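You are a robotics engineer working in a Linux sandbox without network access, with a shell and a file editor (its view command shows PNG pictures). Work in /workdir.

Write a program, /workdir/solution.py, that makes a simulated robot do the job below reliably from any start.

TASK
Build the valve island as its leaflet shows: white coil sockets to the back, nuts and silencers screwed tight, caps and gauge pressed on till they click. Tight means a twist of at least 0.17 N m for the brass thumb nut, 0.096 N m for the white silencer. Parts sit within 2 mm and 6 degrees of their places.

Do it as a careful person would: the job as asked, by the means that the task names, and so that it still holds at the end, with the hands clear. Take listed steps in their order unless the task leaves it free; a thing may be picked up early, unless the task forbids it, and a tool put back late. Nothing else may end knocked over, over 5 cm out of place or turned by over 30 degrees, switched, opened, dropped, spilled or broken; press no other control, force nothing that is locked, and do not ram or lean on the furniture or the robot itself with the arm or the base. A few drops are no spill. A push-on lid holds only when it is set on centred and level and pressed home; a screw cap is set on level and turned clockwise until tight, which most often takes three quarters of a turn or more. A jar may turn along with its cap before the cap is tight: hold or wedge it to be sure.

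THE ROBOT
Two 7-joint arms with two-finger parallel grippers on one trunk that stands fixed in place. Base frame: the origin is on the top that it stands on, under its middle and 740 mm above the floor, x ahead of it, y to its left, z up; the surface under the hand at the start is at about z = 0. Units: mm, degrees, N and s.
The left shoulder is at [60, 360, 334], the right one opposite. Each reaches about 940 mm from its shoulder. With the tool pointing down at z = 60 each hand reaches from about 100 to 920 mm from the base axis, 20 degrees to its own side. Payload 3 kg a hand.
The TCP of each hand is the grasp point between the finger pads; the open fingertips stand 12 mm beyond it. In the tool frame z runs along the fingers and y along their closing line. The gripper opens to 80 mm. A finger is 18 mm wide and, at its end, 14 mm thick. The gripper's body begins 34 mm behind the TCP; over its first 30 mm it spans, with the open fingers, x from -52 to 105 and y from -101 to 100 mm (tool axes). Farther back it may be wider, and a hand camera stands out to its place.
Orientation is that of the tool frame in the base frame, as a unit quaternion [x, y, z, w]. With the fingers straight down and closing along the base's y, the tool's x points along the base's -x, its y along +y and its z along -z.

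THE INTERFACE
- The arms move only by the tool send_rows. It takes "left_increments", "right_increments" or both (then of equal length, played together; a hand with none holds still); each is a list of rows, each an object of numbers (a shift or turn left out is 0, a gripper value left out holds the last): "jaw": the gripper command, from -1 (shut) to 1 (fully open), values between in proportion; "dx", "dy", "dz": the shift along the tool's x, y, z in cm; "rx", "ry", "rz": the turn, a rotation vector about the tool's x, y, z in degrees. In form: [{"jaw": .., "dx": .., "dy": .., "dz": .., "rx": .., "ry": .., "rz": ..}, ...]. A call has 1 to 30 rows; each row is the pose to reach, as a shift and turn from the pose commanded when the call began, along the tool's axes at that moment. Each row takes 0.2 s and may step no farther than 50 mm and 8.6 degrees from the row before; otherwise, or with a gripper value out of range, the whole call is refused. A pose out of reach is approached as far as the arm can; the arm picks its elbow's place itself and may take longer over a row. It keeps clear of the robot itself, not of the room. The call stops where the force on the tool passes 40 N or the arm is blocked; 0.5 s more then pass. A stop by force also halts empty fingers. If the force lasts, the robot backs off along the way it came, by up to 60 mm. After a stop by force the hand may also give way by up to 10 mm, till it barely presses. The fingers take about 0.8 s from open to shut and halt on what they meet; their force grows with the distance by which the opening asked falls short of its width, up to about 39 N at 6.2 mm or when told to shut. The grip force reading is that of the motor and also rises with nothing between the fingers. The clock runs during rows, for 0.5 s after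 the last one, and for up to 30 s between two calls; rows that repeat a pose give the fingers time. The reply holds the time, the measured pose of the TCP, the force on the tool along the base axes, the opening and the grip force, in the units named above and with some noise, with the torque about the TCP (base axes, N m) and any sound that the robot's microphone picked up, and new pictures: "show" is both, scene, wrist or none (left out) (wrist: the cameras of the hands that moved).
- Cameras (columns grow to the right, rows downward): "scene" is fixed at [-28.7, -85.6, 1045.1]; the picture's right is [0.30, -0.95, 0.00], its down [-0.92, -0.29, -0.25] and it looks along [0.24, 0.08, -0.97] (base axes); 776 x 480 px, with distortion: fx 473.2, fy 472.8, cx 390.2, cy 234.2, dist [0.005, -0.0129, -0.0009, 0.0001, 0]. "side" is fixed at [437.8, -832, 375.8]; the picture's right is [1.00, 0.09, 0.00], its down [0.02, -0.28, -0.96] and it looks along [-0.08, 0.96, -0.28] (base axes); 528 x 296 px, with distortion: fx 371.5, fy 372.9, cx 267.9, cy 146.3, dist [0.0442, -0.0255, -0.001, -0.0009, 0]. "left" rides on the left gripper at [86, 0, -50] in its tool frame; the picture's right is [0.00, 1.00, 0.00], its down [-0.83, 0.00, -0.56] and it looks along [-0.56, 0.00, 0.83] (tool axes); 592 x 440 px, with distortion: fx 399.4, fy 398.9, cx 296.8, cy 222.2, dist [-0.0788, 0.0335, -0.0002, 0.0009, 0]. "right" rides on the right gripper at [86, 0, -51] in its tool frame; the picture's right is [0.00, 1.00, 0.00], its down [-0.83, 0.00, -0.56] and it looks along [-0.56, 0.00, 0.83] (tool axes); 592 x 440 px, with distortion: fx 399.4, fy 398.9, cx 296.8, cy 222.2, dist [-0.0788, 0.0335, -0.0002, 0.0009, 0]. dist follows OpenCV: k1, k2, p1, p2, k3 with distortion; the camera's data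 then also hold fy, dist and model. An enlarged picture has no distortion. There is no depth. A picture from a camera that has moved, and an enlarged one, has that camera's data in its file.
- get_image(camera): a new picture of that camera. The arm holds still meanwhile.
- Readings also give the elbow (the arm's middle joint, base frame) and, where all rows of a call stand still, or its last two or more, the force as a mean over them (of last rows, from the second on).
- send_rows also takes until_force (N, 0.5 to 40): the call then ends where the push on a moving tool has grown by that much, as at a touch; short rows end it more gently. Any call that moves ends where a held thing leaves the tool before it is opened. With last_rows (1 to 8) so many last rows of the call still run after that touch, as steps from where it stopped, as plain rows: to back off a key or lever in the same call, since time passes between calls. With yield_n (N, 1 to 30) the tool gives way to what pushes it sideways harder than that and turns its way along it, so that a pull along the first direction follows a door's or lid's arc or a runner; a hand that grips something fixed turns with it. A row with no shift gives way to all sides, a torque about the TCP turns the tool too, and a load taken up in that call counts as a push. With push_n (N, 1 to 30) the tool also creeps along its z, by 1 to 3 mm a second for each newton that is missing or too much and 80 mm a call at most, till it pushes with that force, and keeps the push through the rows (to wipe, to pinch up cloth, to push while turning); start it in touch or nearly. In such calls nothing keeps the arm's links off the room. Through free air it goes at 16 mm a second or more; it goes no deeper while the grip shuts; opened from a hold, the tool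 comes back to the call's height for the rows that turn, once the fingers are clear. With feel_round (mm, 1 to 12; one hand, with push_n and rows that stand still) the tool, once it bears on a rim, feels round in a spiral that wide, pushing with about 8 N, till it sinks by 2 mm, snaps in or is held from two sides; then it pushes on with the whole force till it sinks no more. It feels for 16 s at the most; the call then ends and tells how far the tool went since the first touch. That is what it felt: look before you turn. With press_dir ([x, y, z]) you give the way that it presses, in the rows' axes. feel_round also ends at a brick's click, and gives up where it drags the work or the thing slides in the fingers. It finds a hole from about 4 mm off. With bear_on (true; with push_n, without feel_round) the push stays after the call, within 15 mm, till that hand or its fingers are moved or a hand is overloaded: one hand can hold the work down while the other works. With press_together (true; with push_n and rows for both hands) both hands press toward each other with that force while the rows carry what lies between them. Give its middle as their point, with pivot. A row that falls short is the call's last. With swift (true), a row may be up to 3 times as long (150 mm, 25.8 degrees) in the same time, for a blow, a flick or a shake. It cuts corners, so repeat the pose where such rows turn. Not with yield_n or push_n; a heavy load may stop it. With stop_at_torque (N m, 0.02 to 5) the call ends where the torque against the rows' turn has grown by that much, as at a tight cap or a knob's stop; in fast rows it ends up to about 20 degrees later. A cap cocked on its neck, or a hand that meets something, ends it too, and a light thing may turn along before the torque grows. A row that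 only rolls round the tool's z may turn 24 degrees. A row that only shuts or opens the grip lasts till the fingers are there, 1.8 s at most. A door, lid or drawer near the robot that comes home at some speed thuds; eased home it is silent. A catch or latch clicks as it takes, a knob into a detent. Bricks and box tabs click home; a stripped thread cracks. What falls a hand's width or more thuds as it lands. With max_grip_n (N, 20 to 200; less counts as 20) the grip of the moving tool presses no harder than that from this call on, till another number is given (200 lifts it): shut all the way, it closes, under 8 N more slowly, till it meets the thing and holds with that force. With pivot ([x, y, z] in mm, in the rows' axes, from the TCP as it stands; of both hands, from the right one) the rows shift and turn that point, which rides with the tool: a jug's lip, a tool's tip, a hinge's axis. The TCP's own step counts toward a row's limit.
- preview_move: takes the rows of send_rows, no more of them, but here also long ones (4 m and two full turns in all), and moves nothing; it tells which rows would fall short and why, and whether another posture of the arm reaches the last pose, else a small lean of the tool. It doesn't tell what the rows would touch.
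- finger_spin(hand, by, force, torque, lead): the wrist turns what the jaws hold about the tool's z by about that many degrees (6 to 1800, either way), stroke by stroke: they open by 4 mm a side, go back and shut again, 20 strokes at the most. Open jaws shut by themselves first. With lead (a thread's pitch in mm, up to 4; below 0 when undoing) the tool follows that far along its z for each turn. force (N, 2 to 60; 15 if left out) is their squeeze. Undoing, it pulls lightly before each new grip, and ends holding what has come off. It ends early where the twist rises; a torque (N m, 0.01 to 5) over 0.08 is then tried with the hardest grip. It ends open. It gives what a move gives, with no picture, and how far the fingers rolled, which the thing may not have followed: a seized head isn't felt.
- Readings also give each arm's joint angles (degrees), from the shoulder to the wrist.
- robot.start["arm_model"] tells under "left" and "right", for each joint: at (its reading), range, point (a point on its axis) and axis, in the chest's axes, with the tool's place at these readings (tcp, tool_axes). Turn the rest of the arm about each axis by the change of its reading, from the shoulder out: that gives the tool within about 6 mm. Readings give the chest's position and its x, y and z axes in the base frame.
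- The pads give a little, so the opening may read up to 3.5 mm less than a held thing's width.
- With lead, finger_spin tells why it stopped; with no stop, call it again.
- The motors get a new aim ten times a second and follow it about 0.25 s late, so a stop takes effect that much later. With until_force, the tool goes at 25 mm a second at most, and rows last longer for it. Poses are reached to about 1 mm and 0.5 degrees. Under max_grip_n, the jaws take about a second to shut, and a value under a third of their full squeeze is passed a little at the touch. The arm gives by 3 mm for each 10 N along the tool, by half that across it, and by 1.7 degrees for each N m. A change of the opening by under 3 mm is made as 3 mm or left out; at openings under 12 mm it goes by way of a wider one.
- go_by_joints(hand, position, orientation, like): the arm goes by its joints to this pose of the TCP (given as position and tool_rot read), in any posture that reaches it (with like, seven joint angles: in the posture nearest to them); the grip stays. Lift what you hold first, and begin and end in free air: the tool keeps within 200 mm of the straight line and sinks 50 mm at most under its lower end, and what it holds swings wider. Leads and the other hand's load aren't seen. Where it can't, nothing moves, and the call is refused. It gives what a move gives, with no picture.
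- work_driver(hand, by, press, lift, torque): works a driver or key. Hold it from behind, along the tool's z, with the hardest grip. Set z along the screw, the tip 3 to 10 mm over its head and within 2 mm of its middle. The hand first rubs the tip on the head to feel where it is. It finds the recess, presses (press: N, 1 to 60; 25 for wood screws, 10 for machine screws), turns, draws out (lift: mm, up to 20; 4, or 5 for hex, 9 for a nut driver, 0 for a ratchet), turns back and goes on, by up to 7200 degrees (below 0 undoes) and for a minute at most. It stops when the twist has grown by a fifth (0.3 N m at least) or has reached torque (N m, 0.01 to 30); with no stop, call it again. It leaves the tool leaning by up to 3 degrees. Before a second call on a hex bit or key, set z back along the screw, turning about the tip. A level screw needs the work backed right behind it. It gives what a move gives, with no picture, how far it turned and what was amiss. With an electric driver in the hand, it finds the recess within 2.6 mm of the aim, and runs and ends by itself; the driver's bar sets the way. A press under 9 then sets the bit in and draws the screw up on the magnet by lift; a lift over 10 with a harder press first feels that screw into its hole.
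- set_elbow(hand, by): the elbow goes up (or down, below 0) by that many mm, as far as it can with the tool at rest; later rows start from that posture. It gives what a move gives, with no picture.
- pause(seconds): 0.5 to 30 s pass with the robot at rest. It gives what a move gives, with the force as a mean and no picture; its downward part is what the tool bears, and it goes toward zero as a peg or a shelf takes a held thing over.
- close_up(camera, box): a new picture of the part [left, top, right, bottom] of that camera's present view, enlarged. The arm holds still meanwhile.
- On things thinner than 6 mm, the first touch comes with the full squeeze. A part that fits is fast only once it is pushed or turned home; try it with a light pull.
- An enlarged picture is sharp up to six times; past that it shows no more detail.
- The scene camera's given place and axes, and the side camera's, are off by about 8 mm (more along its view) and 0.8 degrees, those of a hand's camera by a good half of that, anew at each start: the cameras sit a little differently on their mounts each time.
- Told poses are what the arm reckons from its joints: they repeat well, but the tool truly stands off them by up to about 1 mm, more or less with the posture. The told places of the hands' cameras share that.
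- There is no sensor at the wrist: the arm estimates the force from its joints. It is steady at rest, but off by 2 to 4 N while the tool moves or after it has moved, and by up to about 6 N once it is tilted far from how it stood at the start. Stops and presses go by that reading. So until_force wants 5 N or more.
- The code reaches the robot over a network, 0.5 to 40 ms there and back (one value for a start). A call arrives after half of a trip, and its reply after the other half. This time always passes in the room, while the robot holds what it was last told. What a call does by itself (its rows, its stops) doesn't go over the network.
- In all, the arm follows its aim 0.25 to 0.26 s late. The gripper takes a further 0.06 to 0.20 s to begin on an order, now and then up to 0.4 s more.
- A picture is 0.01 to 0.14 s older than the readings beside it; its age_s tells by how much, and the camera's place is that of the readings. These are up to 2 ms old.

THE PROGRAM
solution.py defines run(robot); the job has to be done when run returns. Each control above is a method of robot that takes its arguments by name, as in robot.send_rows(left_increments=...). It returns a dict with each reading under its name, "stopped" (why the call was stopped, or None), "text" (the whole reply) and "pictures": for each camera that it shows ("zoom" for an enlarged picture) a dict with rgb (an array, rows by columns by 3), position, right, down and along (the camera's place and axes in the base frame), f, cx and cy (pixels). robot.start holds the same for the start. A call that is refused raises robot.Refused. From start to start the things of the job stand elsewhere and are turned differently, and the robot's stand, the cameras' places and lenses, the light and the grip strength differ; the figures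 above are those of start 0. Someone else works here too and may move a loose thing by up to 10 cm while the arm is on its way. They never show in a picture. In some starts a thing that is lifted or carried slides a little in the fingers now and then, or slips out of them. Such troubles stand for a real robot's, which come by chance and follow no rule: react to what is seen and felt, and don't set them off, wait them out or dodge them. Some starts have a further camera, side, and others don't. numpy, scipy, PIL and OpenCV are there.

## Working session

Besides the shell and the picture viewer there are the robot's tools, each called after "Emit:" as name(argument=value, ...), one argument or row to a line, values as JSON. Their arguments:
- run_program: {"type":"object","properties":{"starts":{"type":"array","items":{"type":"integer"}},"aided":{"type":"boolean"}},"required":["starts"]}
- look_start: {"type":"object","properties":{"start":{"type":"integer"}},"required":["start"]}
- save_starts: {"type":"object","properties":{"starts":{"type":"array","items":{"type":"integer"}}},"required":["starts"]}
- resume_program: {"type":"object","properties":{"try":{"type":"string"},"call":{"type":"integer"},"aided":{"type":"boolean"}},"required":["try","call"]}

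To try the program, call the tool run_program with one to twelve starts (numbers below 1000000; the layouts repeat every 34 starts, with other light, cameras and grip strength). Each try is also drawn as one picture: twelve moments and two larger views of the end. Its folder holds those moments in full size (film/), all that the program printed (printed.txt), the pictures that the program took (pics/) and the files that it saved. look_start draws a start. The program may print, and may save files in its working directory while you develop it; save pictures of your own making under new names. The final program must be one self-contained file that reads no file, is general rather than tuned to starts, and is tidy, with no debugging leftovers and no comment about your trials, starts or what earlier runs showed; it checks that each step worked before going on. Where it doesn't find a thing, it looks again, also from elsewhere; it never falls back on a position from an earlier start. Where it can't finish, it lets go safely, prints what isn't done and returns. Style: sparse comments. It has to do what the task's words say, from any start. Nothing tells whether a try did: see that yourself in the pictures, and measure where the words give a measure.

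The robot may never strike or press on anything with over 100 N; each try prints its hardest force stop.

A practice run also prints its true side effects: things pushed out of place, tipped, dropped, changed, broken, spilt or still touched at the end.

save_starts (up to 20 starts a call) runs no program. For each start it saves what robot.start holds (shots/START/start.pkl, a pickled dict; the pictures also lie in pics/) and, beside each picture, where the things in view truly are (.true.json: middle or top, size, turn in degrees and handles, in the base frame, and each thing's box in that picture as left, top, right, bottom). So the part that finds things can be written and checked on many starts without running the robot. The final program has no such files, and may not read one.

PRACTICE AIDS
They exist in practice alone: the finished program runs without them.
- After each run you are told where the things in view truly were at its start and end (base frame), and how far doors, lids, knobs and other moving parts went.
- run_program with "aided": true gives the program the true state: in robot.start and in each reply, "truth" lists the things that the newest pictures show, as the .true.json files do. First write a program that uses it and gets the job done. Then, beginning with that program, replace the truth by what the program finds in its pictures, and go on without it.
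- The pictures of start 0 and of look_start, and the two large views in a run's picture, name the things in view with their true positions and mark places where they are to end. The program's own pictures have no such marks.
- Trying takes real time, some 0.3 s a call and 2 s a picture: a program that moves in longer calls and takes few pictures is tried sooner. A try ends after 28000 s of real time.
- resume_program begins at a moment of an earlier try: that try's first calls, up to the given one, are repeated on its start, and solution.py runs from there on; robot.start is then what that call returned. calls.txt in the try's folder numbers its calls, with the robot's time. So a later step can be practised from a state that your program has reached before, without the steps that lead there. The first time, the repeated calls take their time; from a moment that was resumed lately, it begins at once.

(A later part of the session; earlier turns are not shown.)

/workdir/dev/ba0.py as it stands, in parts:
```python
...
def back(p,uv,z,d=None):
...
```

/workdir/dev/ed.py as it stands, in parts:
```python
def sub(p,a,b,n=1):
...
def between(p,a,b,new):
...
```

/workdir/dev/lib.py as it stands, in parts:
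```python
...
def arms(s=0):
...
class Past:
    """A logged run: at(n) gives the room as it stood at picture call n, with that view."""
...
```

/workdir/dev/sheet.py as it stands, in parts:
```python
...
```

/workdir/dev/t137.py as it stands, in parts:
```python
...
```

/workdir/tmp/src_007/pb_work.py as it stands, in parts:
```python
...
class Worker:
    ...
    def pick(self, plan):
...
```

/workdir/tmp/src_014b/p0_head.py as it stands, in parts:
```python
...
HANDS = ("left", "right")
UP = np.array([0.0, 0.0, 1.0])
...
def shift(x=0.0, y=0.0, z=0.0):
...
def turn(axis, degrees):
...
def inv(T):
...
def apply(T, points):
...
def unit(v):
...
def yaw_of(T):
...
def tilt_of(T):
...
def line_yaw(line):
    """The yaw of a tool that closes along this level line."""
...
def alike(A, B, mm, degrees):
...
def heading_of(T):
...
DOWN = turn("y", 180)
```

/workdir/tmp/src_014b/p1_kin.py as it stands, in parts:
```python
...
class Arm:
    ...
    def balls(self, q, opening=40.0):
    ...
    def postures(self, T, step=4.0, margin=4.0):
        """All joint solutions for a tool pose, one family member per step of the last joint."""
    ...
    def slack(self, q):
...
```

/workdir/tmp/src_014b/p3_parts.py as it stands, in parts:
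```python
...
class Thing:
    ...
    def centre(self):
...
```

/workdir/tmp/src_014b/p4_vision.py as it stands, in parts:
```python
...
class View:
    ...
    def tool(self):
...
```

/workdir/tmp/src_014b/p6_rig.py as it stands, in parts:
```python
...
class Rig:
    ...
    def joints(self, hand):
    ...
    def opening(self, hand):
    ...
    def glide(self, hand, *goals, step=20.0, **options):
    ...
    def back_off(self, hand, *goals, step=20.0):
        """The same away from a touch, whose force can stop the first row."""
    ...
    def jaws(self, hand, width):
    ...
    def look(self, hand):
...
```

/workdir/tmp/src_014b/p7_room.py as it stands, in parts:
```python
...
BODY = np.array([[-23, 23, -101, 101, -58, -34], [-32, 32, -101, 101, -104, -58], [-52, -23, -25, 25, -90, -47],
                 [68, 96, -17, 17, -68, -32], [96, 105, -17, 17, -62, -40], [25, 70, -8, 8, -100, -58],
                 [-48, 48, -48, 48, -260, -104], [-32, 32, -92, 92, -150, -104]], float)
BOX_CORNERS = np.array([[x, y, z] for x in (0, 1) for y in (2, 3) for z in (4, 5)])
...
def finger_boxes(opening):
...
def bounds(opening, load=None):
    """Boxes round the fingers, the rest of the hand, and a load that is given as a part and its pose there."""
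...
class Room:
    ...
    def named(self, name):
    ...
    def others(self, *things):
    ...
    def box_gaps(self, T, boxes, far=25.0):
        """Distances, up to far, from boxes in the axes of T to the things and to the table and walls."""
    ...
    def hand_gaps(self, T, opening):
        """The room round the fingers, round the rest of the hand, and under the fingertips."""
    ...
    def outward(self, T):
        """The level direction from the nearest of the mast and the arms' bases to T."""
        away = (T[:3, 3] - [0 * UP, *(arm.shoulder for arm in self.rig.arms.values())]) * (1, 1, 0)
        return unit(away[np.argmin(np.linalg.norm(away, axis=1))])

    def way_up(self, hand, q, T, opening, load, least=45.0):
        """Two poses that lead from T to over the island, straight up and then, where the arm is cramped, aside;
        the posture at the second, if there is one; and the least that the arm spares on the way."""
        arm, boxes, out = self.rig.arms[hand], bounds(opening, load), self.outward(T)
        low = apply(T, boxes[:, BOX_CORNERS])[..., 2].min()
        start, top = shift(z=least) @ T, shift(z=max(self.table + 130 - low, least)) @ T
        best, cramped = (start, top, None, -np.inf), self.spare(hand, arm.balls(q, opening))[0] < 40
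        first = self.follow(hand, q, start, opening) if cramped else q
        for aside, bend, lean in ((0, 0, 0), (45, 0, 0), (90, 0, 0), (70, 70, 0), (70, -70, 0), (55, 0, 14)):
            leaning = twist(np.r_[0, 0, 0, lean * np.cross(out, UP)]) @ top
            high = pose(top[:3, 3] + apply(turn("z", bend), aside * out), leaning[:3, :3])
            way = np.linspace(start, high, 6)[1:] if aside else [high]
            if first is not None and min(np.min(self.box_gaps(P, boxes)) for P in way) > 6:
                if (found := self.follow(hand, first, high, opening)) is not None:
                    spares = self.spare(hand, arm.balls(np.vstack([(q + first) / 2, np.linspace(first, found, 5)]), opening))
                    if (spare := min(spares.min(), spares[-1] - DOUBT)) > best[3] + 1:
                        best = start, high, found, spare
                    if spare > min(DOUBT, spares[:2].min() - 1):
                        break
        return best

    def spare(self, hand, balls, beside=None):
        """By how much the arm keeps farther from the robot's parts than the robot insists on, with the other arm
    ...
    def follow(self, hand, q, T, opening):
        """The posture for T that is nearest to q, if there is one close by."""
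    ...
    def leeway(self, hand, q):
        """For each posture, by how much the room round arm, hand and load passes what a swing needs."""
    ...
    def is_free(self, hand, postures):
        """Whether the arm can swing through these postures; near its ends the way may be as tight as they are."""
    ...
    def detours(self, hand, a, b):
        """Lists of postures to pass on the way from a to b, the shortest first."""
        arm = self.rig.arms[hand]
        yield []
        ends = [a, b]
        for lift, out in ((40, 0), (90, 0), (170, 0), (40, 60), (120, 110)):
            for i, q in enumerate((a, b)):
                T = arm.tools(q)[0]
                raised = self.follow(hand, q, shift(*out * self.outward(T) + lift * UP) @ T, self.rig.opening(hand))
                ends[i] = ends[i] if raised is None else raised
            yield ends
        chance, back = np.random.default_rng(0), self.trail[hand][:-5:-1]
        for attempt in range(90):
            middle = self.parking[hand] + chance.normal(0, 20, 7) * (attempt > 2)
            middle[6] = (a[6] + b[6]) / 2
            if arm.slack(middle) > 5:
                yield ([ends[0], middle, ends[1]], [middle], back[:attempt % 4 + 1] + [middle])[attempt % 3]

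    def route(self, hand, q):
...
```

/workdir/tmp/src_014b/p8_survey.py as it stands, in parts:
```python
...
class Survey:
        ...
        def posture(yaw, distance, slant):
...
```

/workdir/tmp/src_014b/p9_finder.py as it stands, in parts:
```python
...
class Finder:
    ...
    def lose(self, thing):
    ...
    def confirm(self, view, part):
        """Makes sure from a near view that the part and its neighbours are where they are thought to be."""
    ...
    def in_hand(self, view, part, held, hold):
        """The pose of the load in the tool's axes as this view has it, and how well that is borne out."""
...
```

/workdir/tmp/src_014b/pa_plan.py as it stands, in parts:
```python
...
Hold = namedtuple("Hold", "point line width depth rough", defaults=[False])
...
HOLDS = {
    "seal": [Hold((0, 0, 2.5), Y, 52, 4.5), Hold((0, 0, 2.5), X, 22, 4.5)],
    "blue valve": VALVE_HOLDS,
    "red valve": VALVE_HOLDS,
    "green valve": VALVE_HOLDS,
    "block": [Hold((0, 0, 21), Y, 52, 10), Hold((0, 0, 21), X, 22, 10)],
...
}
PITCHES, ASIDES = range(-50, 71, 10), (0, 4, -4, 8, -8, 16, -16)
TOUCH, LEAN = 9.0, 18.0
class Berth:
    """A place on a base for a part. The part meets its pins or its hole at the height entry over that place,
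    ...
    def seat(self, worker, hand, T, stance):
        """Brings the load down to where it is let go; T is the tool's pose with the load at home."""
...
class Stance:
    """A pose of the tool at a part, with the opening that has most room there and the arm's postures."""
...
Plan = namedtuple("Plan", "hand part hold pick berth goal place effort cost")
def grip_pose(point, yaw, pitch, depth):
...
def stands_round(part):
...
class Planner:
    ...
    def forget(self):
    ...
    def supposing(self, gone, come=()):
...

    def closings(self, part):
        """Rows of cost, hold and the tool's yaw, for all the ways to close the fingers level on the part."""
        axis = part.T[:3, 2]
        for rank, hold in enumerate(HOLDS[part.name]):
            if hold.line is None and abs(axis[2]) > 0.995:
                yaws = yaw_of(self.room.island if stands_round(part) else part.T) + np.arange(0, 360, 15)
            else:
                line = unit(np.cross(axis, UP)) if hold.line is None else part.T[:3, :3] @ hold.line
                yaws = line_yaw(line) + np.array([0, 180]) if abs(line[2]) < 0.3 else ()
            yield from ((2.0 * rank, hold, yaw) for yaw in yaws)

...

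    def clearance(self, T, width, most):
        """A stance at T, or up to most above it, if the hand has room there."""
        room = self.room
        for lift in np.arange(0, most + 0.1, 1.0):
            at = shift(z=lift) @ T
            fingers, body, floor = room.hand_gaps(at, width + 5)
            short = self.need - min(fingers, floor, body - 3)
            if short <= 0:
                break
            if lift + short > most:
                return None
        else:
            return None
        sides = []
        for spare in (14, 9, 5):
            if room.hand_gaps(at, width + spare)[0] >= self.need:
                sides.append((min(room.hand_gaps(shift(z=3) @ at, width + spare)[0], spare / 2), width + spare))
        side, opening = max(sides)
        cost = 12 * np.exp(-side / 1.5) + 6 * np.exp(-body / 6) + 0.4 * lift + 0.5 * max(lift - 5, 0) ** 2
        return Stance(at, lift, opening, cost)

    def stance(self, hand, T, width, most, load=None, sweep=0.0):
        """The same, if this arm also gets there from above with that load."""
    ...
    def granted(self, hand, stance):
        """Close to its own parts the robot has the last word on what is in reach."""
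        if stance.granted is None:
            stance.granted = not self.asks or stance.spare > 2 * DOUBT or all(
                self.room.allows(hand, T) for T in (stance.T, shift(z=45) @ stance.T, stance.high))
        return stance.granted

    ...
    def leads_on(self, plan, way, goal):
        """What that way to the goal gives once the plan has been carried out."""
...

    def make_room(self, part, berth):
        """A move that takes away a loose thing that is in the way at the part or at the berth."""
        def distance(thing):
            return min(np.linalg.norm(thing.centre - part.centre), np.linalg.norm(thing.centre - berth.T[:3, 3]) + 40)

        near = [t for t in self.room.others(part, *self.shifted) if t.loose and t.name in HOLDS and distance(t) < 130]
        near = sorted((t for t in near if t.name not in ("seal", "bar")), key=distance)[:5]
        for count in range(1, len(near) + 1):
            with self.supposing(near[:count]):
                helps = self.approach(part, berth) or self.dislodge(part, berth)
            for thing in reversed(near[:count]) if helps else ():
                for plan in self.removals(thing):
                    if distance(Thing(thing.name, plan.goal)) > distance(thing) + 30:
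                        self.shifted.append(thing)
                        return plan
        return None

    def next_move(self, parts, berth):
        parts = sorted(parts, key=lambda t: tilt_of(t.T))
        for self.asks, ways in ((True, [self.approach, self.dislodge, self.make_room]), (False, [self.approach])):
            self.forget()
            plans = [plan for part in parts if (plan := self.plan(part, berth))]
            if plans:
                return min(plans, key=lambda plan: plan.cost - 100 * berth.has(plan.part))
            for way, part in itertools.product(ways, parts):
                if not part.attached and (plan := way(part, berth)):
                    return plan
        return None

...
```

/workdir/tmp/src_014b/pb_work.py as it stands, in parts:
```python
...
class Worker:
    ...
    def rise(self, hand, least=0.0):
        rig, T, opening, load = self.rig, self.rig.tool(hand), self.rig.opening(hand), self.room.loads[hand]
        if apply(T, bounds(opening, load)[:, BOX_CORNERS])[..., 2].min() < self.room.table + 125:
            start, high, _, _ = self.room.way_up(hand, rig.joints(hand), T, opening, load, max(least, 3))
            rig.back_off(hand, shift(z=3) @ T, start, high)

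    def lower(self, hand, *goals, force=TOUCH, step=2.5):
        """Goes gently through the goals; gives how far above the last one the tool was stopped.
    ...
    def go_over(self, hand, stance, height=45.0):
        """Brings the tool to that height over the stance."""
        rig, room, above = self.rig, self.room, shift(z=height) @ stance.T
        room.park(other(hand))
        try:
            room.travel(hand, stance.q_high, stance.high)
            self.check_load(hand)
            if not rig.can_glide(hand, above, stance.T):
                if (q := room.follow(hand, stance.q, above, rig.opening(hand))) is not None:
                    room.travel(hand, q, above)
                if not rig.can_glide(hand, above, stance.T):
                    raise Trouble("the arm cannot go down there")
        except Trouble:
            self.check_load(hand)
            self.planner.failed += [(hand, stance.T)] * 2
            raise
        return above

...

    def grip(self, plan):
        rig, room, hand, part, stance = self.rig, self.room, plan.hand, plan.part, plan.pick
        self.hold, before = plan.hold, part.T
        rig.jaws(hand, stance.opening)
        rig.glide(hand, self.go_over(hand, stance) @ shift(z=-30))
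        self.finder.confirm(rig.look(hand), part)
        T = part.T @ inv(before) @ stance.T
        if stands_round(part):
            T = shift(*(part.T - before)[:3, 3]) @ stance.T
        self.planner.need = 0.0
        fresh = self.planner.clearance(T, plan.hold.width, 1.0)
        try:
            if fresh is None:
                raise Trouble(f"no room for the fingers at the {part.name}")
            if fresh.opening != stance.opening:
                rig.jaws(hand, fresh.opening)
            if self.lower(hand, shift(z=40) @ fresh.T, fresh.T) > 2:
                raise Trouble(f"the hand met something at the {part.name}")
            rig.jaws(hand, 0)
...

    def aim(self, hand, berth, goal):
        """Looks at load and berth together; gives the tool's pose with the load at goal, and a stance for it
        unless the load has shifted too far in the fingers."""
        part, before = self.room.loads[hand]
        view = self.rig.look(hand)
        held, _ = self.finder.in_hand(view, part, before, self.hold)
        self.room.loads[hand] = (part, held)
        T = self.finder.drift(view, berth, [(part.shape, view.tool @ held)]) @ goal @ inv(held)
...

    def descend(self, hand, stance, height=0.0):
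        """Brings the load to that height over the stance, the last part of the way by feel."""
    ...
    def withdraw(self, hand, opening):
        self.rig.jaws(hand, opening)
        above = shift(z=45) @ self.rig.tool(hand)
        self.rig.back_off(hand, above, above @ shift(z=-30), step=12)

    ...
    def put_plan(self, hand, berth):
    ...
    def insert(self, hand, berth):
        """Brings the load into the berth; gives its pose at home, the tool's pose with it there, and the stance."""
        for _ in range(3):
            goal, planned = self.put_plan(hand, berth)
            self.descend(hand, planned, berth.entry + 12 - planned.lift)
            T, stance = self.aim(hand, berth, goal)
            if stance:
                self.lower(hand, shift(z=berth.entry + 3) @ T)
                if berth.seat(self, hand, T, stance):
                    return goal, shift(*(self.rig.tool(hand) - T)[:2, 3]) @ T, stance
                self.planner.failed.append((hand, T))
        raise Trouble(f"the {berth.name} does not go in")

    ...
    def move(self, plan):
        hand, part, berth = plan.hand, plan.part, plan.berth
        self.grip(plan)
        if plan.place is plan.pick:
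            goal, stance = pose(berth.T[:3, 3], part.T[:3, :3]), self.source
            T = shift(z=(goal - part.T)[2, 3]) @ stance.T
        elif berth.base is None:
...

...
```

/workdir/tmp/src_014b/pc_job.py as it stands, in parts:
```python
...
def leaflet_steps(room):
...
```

```bash
cd /workdir/dev; show(){ grep -B${3:-7} -A${4:-5} "$2" ../runs/014_start$1/dbg.txt | sed -e 's/  */ /g' -e 's/\[ /[/g' | cut -c1-150; echo ==; }; show 93 "coil is not home"; show 98 "coil is not home"; show 100 "valve is not home"; show 96 "met something" 3 4; show 93 "was not gripped" 3 4; show 101 "was not gripped" 3 6; show 99 "was not gripped" 3 5; show 72 "was not gripped" 3 5; show 72 "no way to set" 5 4
```

```text
759 found [185. -400. 14.] 0 0.7
770 plan right at [325. -469. 14.] tilt 0 slant 20 20 w 33 47 lift 0.0 2.0 cost 16.89 to manifold coil
776 confirm [-0.41 -0.12 -1.09] 0.7
785 in_hand [0.18 0.36 0.03 0.15 -0.38 0. ] 0.83 op [79.9, 32.6]
785 drift [0.34 0.22 0.1 -0.02]
787 peck 1.68
790 drift [0.1 0.13 -0.13 0.01]
790 TROUBLE the coil is not home
801 plan left at [311. -19. 82.] tilt 2 slant 0 2 w 33 47 lift 0.0 0.0 cost 3.87 to manifold coil
807 confirm [-0.82 -0.25 -0.27] 0.61
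815 in_hand [-0.39 0.02 1.69 -0.94 -0.06 0.03] 0.75 op [32.6, 42.7]
815 drift [0.64 -0.15 0.18 -0.02]
818 peck 0.34
==
1109 STEP coil t 1116.1
1109 plan right at [223. -97. 14.] tilt 0 slant 10 10 w 33 47 lift 0.0 1.0 cost 10.69 to manifold coil
1115 confirm [-0.15 -0.28 0.92] 0.68
1124 in_hand [0.13 -0.07 0.09 -0.03 -0.53 0. ] 0.79 op [39.2, 32.6]
1124 drift [-0.17 0.25 -0.51 -0.01]
1126 peck 1.24
1129 drift [-0.45 0.14 -0.22 -0.02]
1129 TROUBLE the coil is not home
1129 plan right at [310. 181. 81.] tilt 2 slant 0 2 w 33 47 lift 0.0 0.0 cost 3.5 to manifold coil
1134 confirm [0.05 0.1 -0.01] 0.75
1142 in_hand [-0.12 -0.08 2.04 0.55 1.15 0.23] 0.87 op [39.2, 32.6]
1142 drift [-0.09 0.14 0.01 -0.05]
1144 peck -0.02
==
418 denied right [231. 397. 95.] 0
445 plan right at [237. 408. 34.] tilt 0 slant 10 10 w 9 23 lift 0.0 0.0 cost 15.84 to manifold red valve
452 confirm [1.61 0.53 0.72] 0.56
461 in_hand [-0.07 -0.01 0.61 -0.45 0.2 -0.25] 0.86 op [22.7, 8.6]
461 drift [0.27 0.18 0.26 -0.15]
463 peck -0.42
466 drift [0.4 -0.41 0.12 -0.16]
466 TROUBLE the red valve is not home
466 plan right at [292. 147. 66.] tilt 3 slant 0 3 w 9 23 lift 0.0 0.0 cost 3.08 to manifold red valve
474 confirm [0. 0. 0.] 0.56
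482 in_hand [0.73 0.34 -0.78 -2.09 -2.25 -0.71] 0.63 op [22.7, 8.4]
482 drift [-0.45 0.52 -0.38 -0.07]
484 peck 0.31
==
1334 plan right at [207. -471. 18.] tilt 0 slant 10 10 w 40 54 lift 0.0 0.0 cost 20.36 to manifold gauge
1341 confirm [0.16 0.64 -0.86] 0.88
1342 > send_rows {'right hand out of reach, approached as far as the arm can': "row 10 (row 10: the arm would meet the robot's body; short by 6.0 mm a
1342 TROUBLE the hand met something at the gauge
1343 > send_rows {'right hand out of reach, approached as far as the arm can': 'row 5 (row 5: joint 5, 6 at its end (1 is at the shoulder); short by 5
1358 plan right at [207. -471. 18.] tilt 0 slant 40 40 w 40 54 lift 0.0 0.0 cost 21.08 to manifold gauge
1364 confirm [0.16 -0.37 0.76] 0.9
1373 in_hand [-0.25 0.26 -0.4 0.02 0.43 0.01] 0.85 op [32.3, 38.8]
==
711 plan left at [243. -321. 14.] tilt 0 slant 0 0 w 33 47 lift 0.0 0.0 cost 10.25 to manifold coil
714 TROUBLE go_by_joints was refused: it found no way there; nothing moved
719 confirm [-0.38 -0.55 0.44] 0.79
722 TROUBLE the coil was not gripped
733 denied left [242. -320. 22.] 0
743 denied left [238. -318. 22.] 10
749 plan left at [242. -320. 14.] tilt 0 slant 10 10 w 33 47 lift 0.0 1.0 cost 15.45 to manifold coil
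755 TROUBLE the coil is not where it was
==
929 denied left [252. -286. 22.] 0
944 plan left at [247. -213. 14.] tilt 0 slant 0 0 w 33 47 lift 0.0 0.0 cost 6.22 to manifold coil
950 confirm [0.15 0.48 -0.43] 0.78
953 TROUBLE the coil was not gripped
958 denied left [248. -287. 22.] 0
959 denied left [248. -287. 22.] 0
960 denied left [248. -287. 22.] 10
963 denied right [248. -287. 22.] 10
964 denied left [248. -286. 22.] 10
965 denied right [248. -286. 22.] 10
==
619 found [309. -154. 7.] 0 0.73
619 plan left at [309. -154. 7.] tilt 0 slant 0 0 w 24.5 38.5 lift 0.0 0.0 cost 3.46 to manifold nut
626 confirm [-0.18 0.37 1.64] 0.7
629 TROUBLE the nut was not gripped
630 plan left at [309. -153. 7.] tilt 0 slant 0 0 w 24.5 38.5 lift 0.0 0.0 cost 4.66 to manifold nut
635 TROUBLE the nut is not where it was
636 search nut [309.16 -153.24 7.45]
641 inspect [309. -153. 15.] 0.64
641 found [236. -159. 7.] 0 0.64
==
616 found [364. 438. 18.] 1 0.63
616 plan left at [364. 438. 18.] tilt 1 slant 30 31 w 22 36 lift 0.0 0.0 cost 19.41 to manifold block
623 confirm [-0.25 -0.57 1.2 ] 0.44
626 TROUBLE the block was not gripped
627 plan left at [364. 438. 18.] tilt 1 slant 20 21 w 22 36 lift 0.0 0.0 cost 22.03 to manifold block
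633 TROUBLE the block is not where it was
634 search block [364.41 437.9 18.09]
651 inspect [364. 438. 15.] 0.55
651 found [400. 481. 16.] 0 0.55
==
1206 drift [-0.53 -0.88 0.29 -0.09]
1206 verify [-0.16 0.05 0. 0.03 -0.19 -0. ] 0.65
1206 STEP coil t 1260.3
1227 plan left at [331. 110. 14.] tilt 0 slant 0 0 w 33 47 lift 0.0 0.0 cost 21.37 to manifold coil
1233 confirm [-0.67 0.24 -1.7 ] 0.8
1236 TROUBLE no way to set the coil down
1240 stop -0.19
1263 plan left at [331. 110. 14.] tilt 0 slant 0 0 w 33 47 lift 0.0 0.0 cost 21.45 to manifold coil
1269 confirm [0.97 -0.61 1.23] 0.8
1275 TROUBLE go_by_joints was refused: it found no way there; nothing moved
==
```

```bash
cd /workdir/dev; show(){ grep -B${3:-7} -A${4:-5} "$2" ../runs/014_start$1/dbg.txt | grep -v denied | sed -e 's/  */ /g' -e 's/\[ /[/g' | cut -c1-170; echo ==; }; show 94 "silencer was not gripped" 3 8;  show 96 "silencer was not gripped" 3 6; show 100 "silencer was not gripped" 3 8; grep -h ROUGH ../runs/01[234]*/dbg.txt | sed -e 's/  */ /g' | cut -c1-150
```

```text
182 CLEAR silencer 4
182 plan left at [237. -152. 9.] tilt 90 slant 0 0 w 9 14 lift 0.0 0.0 cost 28.24 to (array([240., -380., 0.]), 90, 90) ROUGH silencer
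188 confirm [-0.04 -0.07 0. ] 0.78
191 TROUBLE the silencer was not gripped
197 CLEAR silencer 2
197 plan left at [237. -151. 9.] tilt 90 slant 0 0 w 9 14 lift 0.0 0.0 cost 37.24 to (array([240., -380., 0.]), 90, 90) ROUGH silencer
203 confirm [1.29 2.23 0. ] 0.75
203 TROUBLE no room for the fingers at the silencer
209 CLEAR silencer 2
209 plan left at [239. -155. 9.] tilt 90 slant 10 10 w 33 42 lift 0.0 0.0 cost 28.87 to (array([240., -380., 0.]), 90, 90) ROUGH silencer
215 confirm [0.05 0.08 0. ] 0.8
219 TROUBLE the silencer was not gripped
225 CLEAR silencer 2
225 plan left at [239. -155. 9.] tilt 90 slant 10 10 w 33 38 lift 0.0 0.0 cost 37.79 to (array([240., -380., 0.]), 90, 90) ROUGH silencer
231 confirm [0.32 0.55 0. ] 0.77
231 TROUBLE no room for the fingers at the silencer
237 CLEAR silencer 2
237 plan left at [242. -156. 9.] tilt 90 slant 20 0 w 32 46 lift 3.0 0.0 cost 44.09 to (array([240., -380., 0.]), 90, 90) ROUGH silencer
244 confirm [-0.03 -0.05 -0. ] 0.74
249 TROUBLE go_by_joints was refused: it found no way there; nothing moved
==
364 CLEAR silencer 2
364 plan left at [228. -157. 9.] tilt 90 slant 0 20 w 33 42 lift 0.0 0.0 cost 33.36 to (array([360., -420., 0.]), 90, 85) ROUGH silencer
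372 confirm [0.14 0.25 0. ] 0.81
375 TROUBLE the silencer was not gripped
413 STEP seal t 223.7
413 plan right at [364. 173. 17.] tilt 0 slant 0 0 w 52 66 lift 0.0 3.0 cost 7.55 to manifold seal
419 confirm [-0.06 -0.05 -0.01] 0.88
427 in_hand [-0.27 0.16 -0.4 0.76 -0.22 -0.38] 0.95 op [41.8, 51.3]
==
164 CLEAR silencer 8
164 plan right at [219. 91. 9.] tilt 90 slant 0 0 w 18 23 lift 2.0 2.0 cost 20.38 to (array([400., 280., -0.]), 90, 90) silencer
170 confirm [0.12 0.21 0. ] 0.73
173 TROUBLE the silencer was not gripped
174 CLEAR silencer 1
174 plan right at [219. 90. 9.] tilt 90 slant 0 0 w 18 23 lift 2.0 2.0 cost 20.27 to (array([400., 280., -0.]), 90, 90) silencer
183 TROUBLE the silencer is not where it was
184 search silencer [219.2 90.29 8.98]
188 inspect [219. 90. 15.] 0.78
188 found [214. 25. 9.] 90 0.78
188 STEP seal t 177.7
193 plan right at [334. 378. 16.] tilt 0 slant 10 10 w 52 66 lift 0.0 5.0 cost 11.91 to manifold seal
==
494 plan left at [116. 458. 35.] tilt 0 slant 50 50 w 22 36 lift 0.0 0.0 cost 48.27 to (array([ 420., -260., 0.]), 0, 0) ROUGH green valve
990 plan right at [ 174. -380. 16.] tilt 90 slant 50 40 w 27 41 lift 2.0 0.0 cost 65.84 to (array([ 300., -360., -0.]), 90, 99) ROUGH coil
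182 plan left at [ 237. -152. 9.] tilt 90 slant 0 0 w 9 14 lift 0.0 0.0 cost 28.24 to (array([ 240., -380., 0.]), 90, 90) ROUGH silencer
197 plan left at [ 237. -151. 9.] tilt 90 slant 0 0 w 9 14 lift 0.0 0.0 cost 37.24 to (array([ 240., -380., 0.]), 90, 90) ROUGH silencer
209 plan left at [ 239. -155. 9.] tilt 90 slant 10 10 w 33 42 lift 0.0 0.0 cost 28.87 to (array([ 240., -380., 0.]), 90, 90) ROUGH silencer
225 plan left at [ 239. -155. 9.] tilt 90 slant 10 10 w 33 38 lift 0.0 0.0 cost 37.79 to (array([ 240., -380., 0.]), 90, 90) ROUGH silencer
237 plan left at [ 242. -156. 9.] tilt 90 slant 20 0 w 32 46 lift 3.0 0.0 cost 44.09 to (array([ 240., -380., 0.]), 90, 90) ROUGH silencer
317 plan left at [ 186. -273. 14.] tilt 0 slant 10 10 w 22 36 lift 0.0 0.0 cost 19.32 to (array([440., 220., 0.]), 0, 0) ROUGH coil
338 plan right at [ 391. -310. 9.] tilt 90 slant 10 0 w 40 49 lift 0.0 0.0 cost 16.57 to (array([240., 220., 0.]), 90, 90) ROUGH silencer
364 plan left at [ 228. -157. 9.] tilt 90 slant 0 20 w 33 42 lift 0.0 0.0 cost 33.36 to (array([ 360., -420., 0.]), 90, 85) ROUGH silencer
```

```bash
cd /workdir/dev; cat ed.py; cat > e1.py <<'E'
from ed import *
# slanted way out
sub('p7','''        """The level direction from the nearest of the mast and the arms' bases to T."""
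        away = (T[:3, 3] - [0 * UP, *(arm.shoulder for arm in self.rig.arms.values())]) * (1, 1, 0)
        return unit(away[np.argmin(np.linalg.norm(away, axis=1))])
''','''        """The level direction from the nearest of the mast and the arms' bases to T, and the distance."""
        away = (T[:3, 3] - [0 * UP, *(arm.shoulder for arm in self.rig.arms.values())]) * (1, 1, 0)
        distances = np.linalg.norm(away, axis=1)
        return unit(away[np.argmin(distances)]), distances.min()

    def over(self, T, height, boxes=BODY):
        """T, that much higher: straight up, or back along the tool where that leads away from the robot's foot."""
        (out, distance), back = self.outward(T), -T[:3, 2]
        if distance < 150 and out @ back > 0.25 and back[2] > 0.2:
            way = np.linspace(T, T @ shift(z=-height / back[2]), 6)[1:]
            if all(self.box_gaps(P, boxes)[0].min() > 0.5 for P in way):
                return way[-1]
        return shift(z=height) @ T
''')
sub('p7','''        """Two poses that lead from T to over the island, straight up and then, where the arm is cramped, aside;
        the posture at the second, if there is one; and the least that the arm spares on the way."""
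        arm, boxes, out = self.rig.arms[hand], bounds(opening, load), self.outward(T)
        low = apply(T, boxes[:, BOX_CORNERS])[..., 2].min()
        start, top = shift(z=least) @ T, shift(z=max(self.table + 130 - low, least)) @ T
''','''        """Two poses that lead from T to over the island, up and then, where the arm is cramped, aside;
        the posture at the second, if there is one; and the least that the arm spares on the way."""
        arm, boxes, (out, _) = self.rig.arms[hand], bounds(opening, load), self.outward(T)
        start = self.over(T, least, boxes)
        top = shift(z=max(self.table + 130 - apply(start, boxes[:, BOX_CORNERS])[..., 2].min(), 0)) @ start
''')
sub('p7','''                    spares = self.spare(hand, arm.balls(np.vstack([(q + first) / 2, np.linspace(first, found, 5)]), opening))
''','''                    passed = np.vstack([(q + first) / 2, np.linspace(first, found, 5)])
                    spares = self.spare(hand, arm.balls(passed, opening))
''')
sub('p7','''                raised = self.follow(hand, q, shift(*out * self.outward(T) + lift * UP) @ T, self.rig.opening(hand))
''','''                raised = self.follow(hand, q, shift(*out * self.outward(T)[0] + lift * UP) @ T, self.rig.opening(hand))
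''')
sub('p7','''        for attempt in range(90):
            middle = self.parking[hand] + chance.normal(0, 20, 7) * (attempt > 2)
            middle[6] = (a[6] + b[6]) / 2
            if arm.slack(middle) > 5:
                yield ([ends[0], middle, ends[1]], [middle], back[:attempt % 4 + 1] + [middle])[attempt % 3]
''','''        for attempt in range(45):
            middle = self.parking[hand] + chance.normal(0, 20, 7) * (attempt > 2)
            middle[6] = (a[6] + b[6]) / 2
            if arm.slack(middle) > 5:
                yield ([ends[0], middle, ends[1]], [middle], back[:attempt % 4 + 1] + [middle])[attempt % 3]
        # Last, free swings are grown at random from both ends till they meet.
        trees = [[a]], [[b]]
        for side in (0, 1) * 300:
            path = trees[side][chance.integers(len(trees[side]))]
            q = path[-1] + chance.random(7) * (self.parking[hand] - path[-1]) + chance.normal(0, 12, 7)
            if arm.slack(q) > 5 and self.leeway(hand, q[None]).min() > 0 and self.is_free(hand, [path[-1], q]):
                trees[side].append(path + [q])
                way = path + [q] + min(trees[1 - side], key=lambda p: np.abs(p[-1] - q).max())[::-1]
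                yield way[-2:0:-1] if side else way[1:-1]
''')
sub('pa','''(stance.T, shift(z=45) @ stance.T, stance.high))''','''(stance.T, self.room.over(stance.T, 45), stance.high))''')
sub('pb','''        rig, room, above = self.rig, self.room, shift(z=height) @ stance.T
''','''        rig, room, above = self.rig, self.room, self.room.over(stance.T, height)
''')
sub('pb','''self.lower(hand, shift(z=40) @ fresh.T, fresh.T)''','''self.lower(hand, room.over(fresh.T, 40), fresh.T)''')
sub('pb','''        above = shift(z=45) @ self.rig.tool(hand)
''','''        above = self.room.over(self.rig.tool(hand), 45)
''')
sub('pb','''            rig.back_off(hand, shift(z=3) @ T, start, high)''','''            rig.back_off(hand, shift(z=3) @ T, start, high)''')
E
python3 e1.py; timeout 300 python3 t137.py 2>&1 | grep -v '^ *\['| cut -c1-200; cat t71.py; sed -n 1,200p mock.py | wc -l; cat t6.py
```

```text
def sub(p,a,b,n=1):
    p=p if '/' in p else [f for f in __import__('glob').glob('/workdir/src/p*.py') if f.split('/')[-1].startswith(p)][0]
    s=open(p).read();assert s.count(a)>=1,(p,a);open(p,'w').write(s.replace(a,b) if n==0 else s.replace(a,b,n))
def between(p,a,b,new):
    p=p if '/' in p else [f for f in __import__('glob').glob('/workdir/src/p*.py') if f.split('/')[-1].startswith(p)][0]
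    s=open(p).read();i=s.index(a);j=s.index(b,i+1) if b else len(s);open(p,'w').write(s[:i]+new+s[j:])
1.0521514415740967
0.7973134517669678
"""Plan-level: walk through the steps on a logged first room, with ideal moves."""
from lib import *
def show(p): return (p.hand,p.part.name,apply(inv(room.island),p.part.centre)[:2].round(),'tilt',round(tilt_of(p.part.T)),'sl',round(tilt_of(p.pick.T@DOWN)),'w',p.hold.width,'ROUGH'*p.hold.rough,'eff',round(p.effort,1),round(p.cost,1),'to',p.berth.base.name if p.berth.base else apply(inv(room.island),p.goal[:3,3])[:2].round())
def do(p):
    p.part.T=p.berth.settled(p.goal);room.update()
for run in sys.argv[1:]:
    P=Past(run);n=[x['n'] for x in P.S if x['tag']=='step'][0];P.at(n);room=P.room;room.allows=lambda h,T:room.postures(h,T)[2].max(initial=-99)>-2
    room.slots=[t.T for t in room.named('seal')]
    pl=Planner(room);steps=leaflet_steps(room);t0=time.time();print('==',run,flush=True)
    while steps:
        t=time.time()
        for _ in range(8):
            p=pl.clearing_move(steps)
            if not p:
                if time.time()-t>10: print('  (clearing check %.0fs)'%(time.time()-t),flush=True)
                break
            print(' clear before',steps[0].name,*show(p),'%.0fs'%(time.time()-t),flush=True);do(p)
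        b=steps.pop(0);t=time.time()
        for _ in range(5):
            parts=[x for x in room.named(b.name) if x.attached and b.has(x)] or [x for x in room.named(b.name) if x.loose]
            p=parts and pl.next_move(parts,b)
            if not p: print(' FAIL',b.name,[apply(inv(room.island),x.centre).round() for x in parts],'%.0fs'%(time.time()-t),flush=True);break
            if p.berth is not b or p.effort>14 or time.time()-t>8: print(' ',b.name,':',*show(p),'%.0fs'%(time.time()-t),flush=True)
            do(p)
            if p.berth is b: p.part.fitted=True;p.part.attached=b.fastened;break
    print(' cpu',round(time.time()-t0))
146
"""Whole program on the mock."""
from mock import *
os.makedirs('/workdir/tmp/m',exist_ok=True)
exec(compile(open('/workdir/dev/logwrap.py').read(),'logwrap','exec'))
sharp()
for n in eval(sys.argv[1]):
    d=f'/workdir/tmp/m/{n}';os.makedirs(d,exist_ok=True);os.chdir(d);os.system('rm -f dbg.txt states.pkl')
    import mock;mock._dbg=_dbg;m=Mock(n,sys.argv[2:]);run(m);print(n,'calls',m.n,'pics',m.pics,'t',round(m.t),'hits',m.hits[:8],flush=True)
```

```bash
cd /workdir/dev; cat > e2.py <<'E'
from ed import *
sub('pb','''        if apply(T, bounds(opening, load)[:, BOX_CORNERS])[..., 2].min() < self.room.table + 125:
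            start, high, _, _ = self.room.way_up(hand, rig.joints(hand), T, opening, load, max(least, 3))
''','''        low = apply(T, bounds(opening, load)[:, BOX_CORNERS])[..., 2].min() - self.room.table
        if low < 125:
            start, high, _, _ = self.room.way_up(hand, rig.joints(hand), T, opening, load, max(least, 45 - low, 3))
''')
between('pa','    def closings(self, part):','    def clearance(self','''    def closings(self, part, slope=0.3):
        """Rows of cost, hold and the tool's yaw, for all the ways to close the fingers level on the part."""
        axis = part.T[:3, 2]
        for rank, hold in enumerate(HOLDS[part.name]):
            if hold.line is None and abs(axis[2]) > 0.995:
                yaws = yaw_of(self.room.island if stands_round(part) else part.T) + np.arange(0, 360, 15)
            else:
                line = unit(np.cross(axis, UP)) if hold.line is None else part.T[:3, :3] @ hold.line
                yaws = line_yaw(line) + np.array([0, 180]) if abs(line[2]) < slope else ()
            yield from ((2.0 * rank, hold, yaw) for yaw in yaws)

    def true_grips(self, part):
        for (cost, hold, yaw), pitch in itertools.product(self.closings(part), PITCHES):
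            yield cost + abs(pitch) / 5, hold, grip_pose(apply(part.T, hold.point), yaw, pitch, hold.depth)

    def rough_grips(self, part):
        """Grips askew or off centre, which will do to get the part out of a corner, unless they take it
        with the mere edge of a pad."""
        cloud = apply(part.T, part.shape.cloud)
        for cost, hold, yaw in self.closings(part, 0.75):
            skews = (0,) if hold.line is None and abs(part.T[2, 2]) > 0.995 else (0, 15, -15, 30, -30)
            for skew, aside, pitch in itertools.product(skews, ASIDES[:3 if stands_round(part) else None], PITCHES):
                point = apply(part.T, hold.point) + apply(turn("z", yaw + skew), aside * X)
                T = grip_pose(point, yaw + skew, pitch, hold.depth)
                x, y, z = apply(inv(T), cloud).T
                y, core = y[(abs(x) < 9) & (z < 12)], y[(abs(x) < 7) & (z < 9.5)]
                if len(core) > 4 and max(8, np.ptp(y) - 2.5) < np.ptp(core) < 66:
                    T = T @ shift(y=(y.min() + y.max()) / 2)
                    rough = hold._replace(point=(inv(part.T) @ T)[:3, 3], width=round(np.ptp(y)), rough=True)
                    yield cost + abs(skew) / 6 + abs(aside) / 2 + abs(pitch) / 5, rough, T

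    def grips(self, part, rough=False):
        """Rows of cost, hold and tool pose, the cheapest first."""
        key = part.name, part.T.tobytes(), rough
        if key not in self.memo:
            self.memo[key] = sorted((self.rough_grips if rough else self.true_grips)(part), key=lambda grip: grip[0])
        return self.memo[key]

''')
sub('pa','''(0, 4, -4, 8, -8, 16, -16)''','''(0, 4, -4, 8, -8, 15, -15, 22, -22)''')
sub('pa','''PITCHES, ASIDES =''','''RAKE = Hold(None, None, 0, 0, True)
PITCHES, ASIDES =''')
sub('pa','''    def make_room(self, part, berth):''','''    def hooks(self, part):
        """Rows of cost, tool pose and direction, in which one finger of the open hand stands behind the part."""
        cloud, (out, _) = apply(part.T, part.shape.cloud), self.room.outward(part.T)
        backs = np.arange(0, part.shape.radius + 25, 1.0)
        for bend, quarter, pitch in itertools.product(range(-60, 61, 15), range(0, 360, 90), PITCHES):
            way = apply(turn("z", bend), out)
            R = turn("z", line_yaw(way) + quarter) @ DOWN @ turn("y", pitch)
            for finger, depth, aside in itertools.product(finger_boxes(80).reshape(2, 3, 6), (9, 6, 3.5), (0, 3, -3)):
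                tip = apply(R, finger[0, BOX_CORNERS])
                at = (part.centre - tip.mean(0))[:2] + aside * np.cross(way, UP)[:2]
                T = shift(*at, cloud[:, 2].max() - depth - tip[:, 2].min()) @ R
                points = apply(inv(T), cloud[::2] + backs[:, None, None] * way)[:, :, None]
                gaps = np.maximum(finger[:, ::2] - points, points - finger[:, 1::2]).max(3).min((1, 2))
                if gaps[0] < 0 and gaps[-1] > 1.5:
                    back = backs[np.flatnonzero(gaps <= 1.5)[-1] + 1]
                    yield abs(bend) / 10 + abs(pitch) / 20 + abs(aside) - depth, shift(*-back * way) @ T, way

    def rake(self, part, berth):
        """A stroke of one finger that draws the part away from the robot's foot, where it cannot be gripped."""
        room = self.room
        hooks = sorted(self.hooks(part), key=lambda hook: hook[0]) if room.outward(part.T)[1] < 150 else []
        for (cost, T, way), hand in itertools.product(hooks, HANDS):
            stance = min(room.hand_gaps(T, 80)) > 1 and self.posture(hand, Stance(T, 0.0, 80, cost), None, 0)
            if not stance:
                continue
            strokes = [shift(*length * way) for length in (10, 20, 30, 40, 50)]
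            with self.supposing([part]):
                free = all(min(room.hand_gaps(S @ T, 80)) > 1 and
                           room.tree.query(apply(S @ part.T, part.shape.cloud))[0].min() > 3 for S in strokes)
            goal = strokes[-1] @ part.T
            plan = Plan(hand, part, RAKE, stance, Berth(part.name, goal, None), goal, stance, cost, cost)
            if free and self.granted(hand, stance) and self.leads_on(plan, self.approach, berth):
                return plan
        return None

    def make_room(self, part, berth):''')
sub('pa','''        for self.asks, ways in ((True, [self.approach, self.dislodge, self.make_room]), (False, [self.approach])):
''','''        for self.asks, ways in ((True, [self.approach, self.dislodge, self.make_room, self.rake]),
                                (False, [self.approach])):
''')
sub('pb','''    def grip(self, plan):
        rig, room, hand, part, stance = self.rig, self.room, plan.hand, plan.part, plan.pick
        self.hold, before = plan.hold, part.T
        rig.jaws(hand, stance.opening)
        rig.glide(hand, self.go_over(hand, stance) @ shift(z=-30))
        self.finder.confirm(rig.look(hand), part)
        T = part.T @ inv(before) @ stance.T
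        if stands_round(part):
            T = shift(*(part.T - before)[:3, 3]) @ stance.T
        self.planner.need = 0.0
''','''    def close_in(self, plan):
        """Brings the hand over the part for a last look; gives the tool's pose at the part."""
        rig, hand, part, stance, before = self.rig, plan.hand, plan.part, plan.pick, plan.part.T
        rig.jaws(hand, stance.opening)
        rig.glide(hand, self.go_over(hand, stance) @ shift(z=-30))
        self.finder.confirm(rig.look(hand), part)
        if stands_round(part) or plan.hold is RAKE:
            return shift(*(part.T - before)[:3, 3]) @ stance.T
        return part.T @ inv(before) @ stance.T

    def rake(self, plan):
        hand, stroke = plan.hand, shift(*(plan.goal - plan.part.T)[:3, 3])
        T = self.close_in(plan)
        self.planner.failed.append((hand, T))
        if self.lower(hand, self.room.over(T, 40), T) < 4:
            self.rig.glide(hand, stroke @ self.rig.tool(hand), step=3, until_force=15)
        plan.part.T = shift(*(self.rig.tool(hand) - T)[:2, 3]) @ plan.part.T
        self.finder.lose(plan.part)
        self.withdraw(hand, 80)

    def grip(self, plan):
        rig, room, hand, part, stance = self.rig, self.room, plan.hand, plan.part, plan.pick
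        T, self.hold, self.planner.need = self.close_in(plan), plan.hold, 0.0
''')
sub('pb','''        hand, part, berth = plan.hand, plan.part, plan.berth
        self.grip(plan)
''','''        hand, part, berth = plan.hand, plan.part, plan.berth
        if plan.hold is RAKE:
            return self.rake(plan)
        self.grip(plan)
''')
# going by the grip
sub('pb','''    def aim(self, hand, berth, goal):
        """Looks at load and berth together; gives the tool's pose with the load at goal, and a stance for it
        unless the load has shifted too far in the fingers."""
        part, before = self.room.loads[hand]
        view = self.rig.look(hand)
        held, _ = self.finder.in_hand(view, part, before, self.hold)
''','''    def aim(self, hand, berth, goal, by_eye):
        """Looks at load and berth together; gives the tool's pose with the load at goal, and a stance for it
        unless the load has shifted too far in the fingers."""
        part, before = self.room.loads[hand]
        view = self.rig.look(hand)
        held = self.finder.in_hand(view, part, before, self.hold)[0] if by_eye else before
''')
sub('pb','''        for _ in range(3):
            goal, planned = self.put_plan(hand, berth)
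            self.descend(hand, planned, berth.entry + 12 - planned.lift)
            T, stance = self.aim(hand, berth, goal)
            if stance:
                self.lower(hand, shift(z=berth.entry + 3) @ T)
                if berth.seat(self, hand, T, stance):
                    return goal, shift(*(self.rig.tool(hand) - T)[:2, 3]) @ T, stance
                self.planner.failed.append((hand, T))
''','''        loads, gripped, by_eye = self.room.loads, self.room.loads[hand], True
        for _ in range(3):
            goal, planned = self.put_plan(hand, berth)
            self.descend(hand, planned, berth.entry + 12 - planned.lift)
            T, stance = self.aim(hand, berth, goal, by_eye)
            if stance:
                self.lower(hand, shift(z=berth.entry + 3) @ T)
                if berth.seat(self, hand, T, stance):
                    return goal, shift(*(self.rig.tool(hand) - T)[:2, 3]) @ T, stance
                self.planner.failed.append((hand, T))
                # A small shift in the fingers may have been seen wrongly, so the next try goes by the grip.
                by_eye = alike(loads[hand][1], gripped[1], 1.5, 2) or not alike(loads[hand][1], gripped[1], 9, 9)
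                loads[hand] = loads[hand] if by_eye else gripped
''')
E
python3 e2.py; cat > t140.py <<'E'
from lib import *
np.set_printoptions(precision=1)
for run,name,xy in eval(sys.argv[1]):
    P=Past(run);n=[x['n'] for x in P.S if x['tag']=='step'][0];P.at(n);room=P.room;room.allows=lambda h,T:room.postures(h,T)[2].max(initial=-99)>3
    pl=Planner(room);part=min(room.named(name),key=lambda t:np.linalg.norm(t.centre[:2]-xy));berth=[b for b in leaflet_steps(room) if b.name==name][0]
    print(part.centre,[(t.name,t.centre) for t in room.others(part) if np.linalg.norm(t.centre-part.centre)<150])
    for way in(pl.approach,pl.dislodge,pl.rake):
        t=time.time();pl.forget();p=way(part,berth)
        print(way.__name__,round(time.time()-t),p and (p.hand,p.pick.T[:3,3],round(tilt_of(p.pick.T@DOWN)),round(heading_of(p.pick.T)),'w',p.hold.width,p.pick.opening,'spare',round(p.pick.spare),room.hand_gaps(p.pick.T,p.pick.opening),'over',room.over(p.pick.T,45)[:3,3],p.pick.high[:3,3],p.goal[:3,3],round(p.cost,1)),flush=True)
E
timeout 550 python3 t140.py "[('014_start78','block',(161,301)),('011_start53','cap',(78,-4))]"
```

```text
[161.4 301.5  16.2] [('blue valve', array([244. , 323. ,  34.7]))]
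approach 0 None
dislodge 3 ('right', array([165.2, 277.8,  22.5]), 50, 110, 'w', 26, 40, 'spare', 6, (np.float64(6.191597513966065), np.float64(12.662250270085076), np.float64(7.677692352695308)), 'over', array([183.7, 227.5,  67.5]), array([183.7, 227.5, 144.8]), array([ 440. , -341.4,    2.6]), np.float64(51.5))
rake 35 None
[77.6 -4.3  6.8] [('nut', array([154.9,  26.7,   7.3])), ('coil', array([203.5,  60.8,  14. ]))]
approach 0 None
dislodge 1 None
rake 7 ('left', array([ 64.3, -50.9,  24.9]), 50, 177, 'w', 0, 80, 'spare', 37, (np.float64(1.034205516877746), np.float64(4.615175317369101), np.float64(10.499990407708962)), 'over', array([117.9, -53.9,  69.9]), array([117.9, -53.9, 144.4]), array([127.6,  -7.1,  -0.2]), -1.0)
```

```bash
cd /workdir/dev; cat > e3.py <<'E'
from ed import *
between('pa','    def rake(self, part, berth):','    def make_room(self','''    def rake(self, part, berth):
        """A stroke of one finger that draws the part away from the robot's foot, where it cannot be gripped."""
        room, options, cloud = self.room, [], apply(part.T, part.shape.cloud)
        with self.supposing([part]):
            for cost, T, way in self.hooks(part) if room.outward(part.T)[1] < 150 else ():
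                strokes = [length * way for length in (10, 20, 30, 40, 50)]
                if (gap := min(room.hand_gaps(T, 80))) > 1 and all(
                        min(*room.hand_gaps(shift(*s) @ T, 80), *room.tree.query(cloud + s)[0]) > 2 for s in strokes):
                    options.append((cost + 12 * np.exp(-gap / 2), T, shift(*strokes[-1]) @ part.T))
        for (cost, T, goal), hand in itertools.product(sorted(options, key=lambda option: option[0]), HANDS):
            stance = min(room.hand_gaps(T, 80)) > 1 and self.posture(hand, Stance(T, 0.0, 80, cost), None, 0)
            if stance and self.granted(hand, stance):
                plan = Plan(hand, part, RAKE, stance, Berth(part.name, goal, None), goal, stance, cost, cost)
                if self.leads_on(plan, self.approach, berth):
                    return plan
        return None

''')
E
python3 e3.py; cat > t141.py <<'E'
from lib import *
np.set_printoptions(precision=1)
P=Past('011_start53');n=[x['n'] for x in P.S if x['tag']=='step'][0];P.at(n);room=P.room;room.allows=lambda h,T:True
pl=Planner(room);part=min(room.named('cap'),key=lambda t:np.linalg.norm(t.centre[:2]-(78,-4)))
rows=[]
with pl.supposing([part]):
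    for cost,T,way in pl.hooks(part):
        g=room.hand_gaps(T,80)
        if min(g)>0: rows.append((cost+12*np.exp(-min(g)/2),np.array(g),T[:3,3],round(tilt_of(T@DOWN)),round(heading_of(T)),way[:2],[round(min(room.hand_gaps(shift(*l*way)@T,80)),1) for l in (10,30,50)]))
for r in sorted(rows,key=lambda r:r[0])[:14]: print(round(r[0],1),*r[1:-1],np.array(r[-1]))
print(len(rows))
E
timeout 500 python3 t141.py;timeout 550 python3 t140.py "[('011_start53','cap',(78,-4))]"
```

```text
3.5 [ 2.2  2.8 10.5] [ 65.6 -51.   24.1] 60 177 [ 1.  -0.1] [2.8 2.8 2.8]
4.1 [5.9 1.9 5. ] [ 43.9 -60.2  19.4] 50 147 [0.5 0.8] [-3.3 -8.6 -9.1]
5.3 [8.6 2.9 5. ] [ 46.4 -61.8  19.4] 50 147 [0.5 0.8] [-3.3 -8.6 -9.1]
5.6 [5.7 2.7 8. ] [ 43.9 -60.2  22.4] 50 147 [0.5 0.8] [-3.3 -6.7 -6.9]
5.8 [ 1.6 10.  10.5] [ 76.8 -52.7  24.9] 50 -168 [1.  0.2] [ 9.  10.  10.5]
6.2 [ 1.   4.6 10.5] [ 64.3 -50.9  24.9] 50 177 [ 1.  -0.1] [ 5.1  6.3 10.5]
6.5 [ 2.2  2.5 10.5] [ 65.8 -48.   24.1] 60 177 [ 1.  -0.1] [2.8 2.8 2.8]
6.5 [ 2.2  2.8 10.5] [ 65.5 -54.   24.1] 60 177 [ 1.  -0.1] [2.8 2.8 2.8]
6.9 [ 5.8  3.7 10.5] [ 43.9 -60.2  24.9] 50 147 [0.5 0.8] [-2.2 -5.1 -5. ]
6.9 [8.4 4.3 8. ] [ 46.4 -61.8  22.4] 50 147 [0.5 0.8] [-1.5 -6.7 -6.9]
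7.2 [ 1.7  4.1 10.5] [ 89.4 -51.3  24.9] 50 -153 [0.9 0.5] [ 7.2  3.9 10.5]
7.2 [ 3.4  4.1 10.5] [ 90.8 -54.   24.9] 50 -153 [0.9 0.5] [ 9.3  6.7 10.5]
7.5 [ 1.8  2.8 10.5] [ 89.7 -51.2  24.1] 60 -153 [0.9 0.5] [2.8 2.8 2.8]
7.6 [ 2.4  2.8 10.5] [ 77.7 -55.6  24.1] 60 -168 [1.  0.2] [2.8 2.8 2.8]
73
[77.6 -4.3  6.8] [('nut', array([154.9,  26.7,   7.3])), ('coil', array([203.5,  60.8,  14. ]))]
approach 0 None
dislodge 1 None
rake 9 ('left', array([ 65.6, -51. ,  24.1]), 60, 177, 'w', 0, 80, 'spare', 56, (np.float64(1.530379164381472), np.float64(2.760898044978127), np.float64(10.499990407708962)), 'over', array([143.5, -55.3,  69.1]), array([143.5, -55.3, 151.4]), array([127.6,  -7.1,  -0.2]), np.float64(3.5))
```

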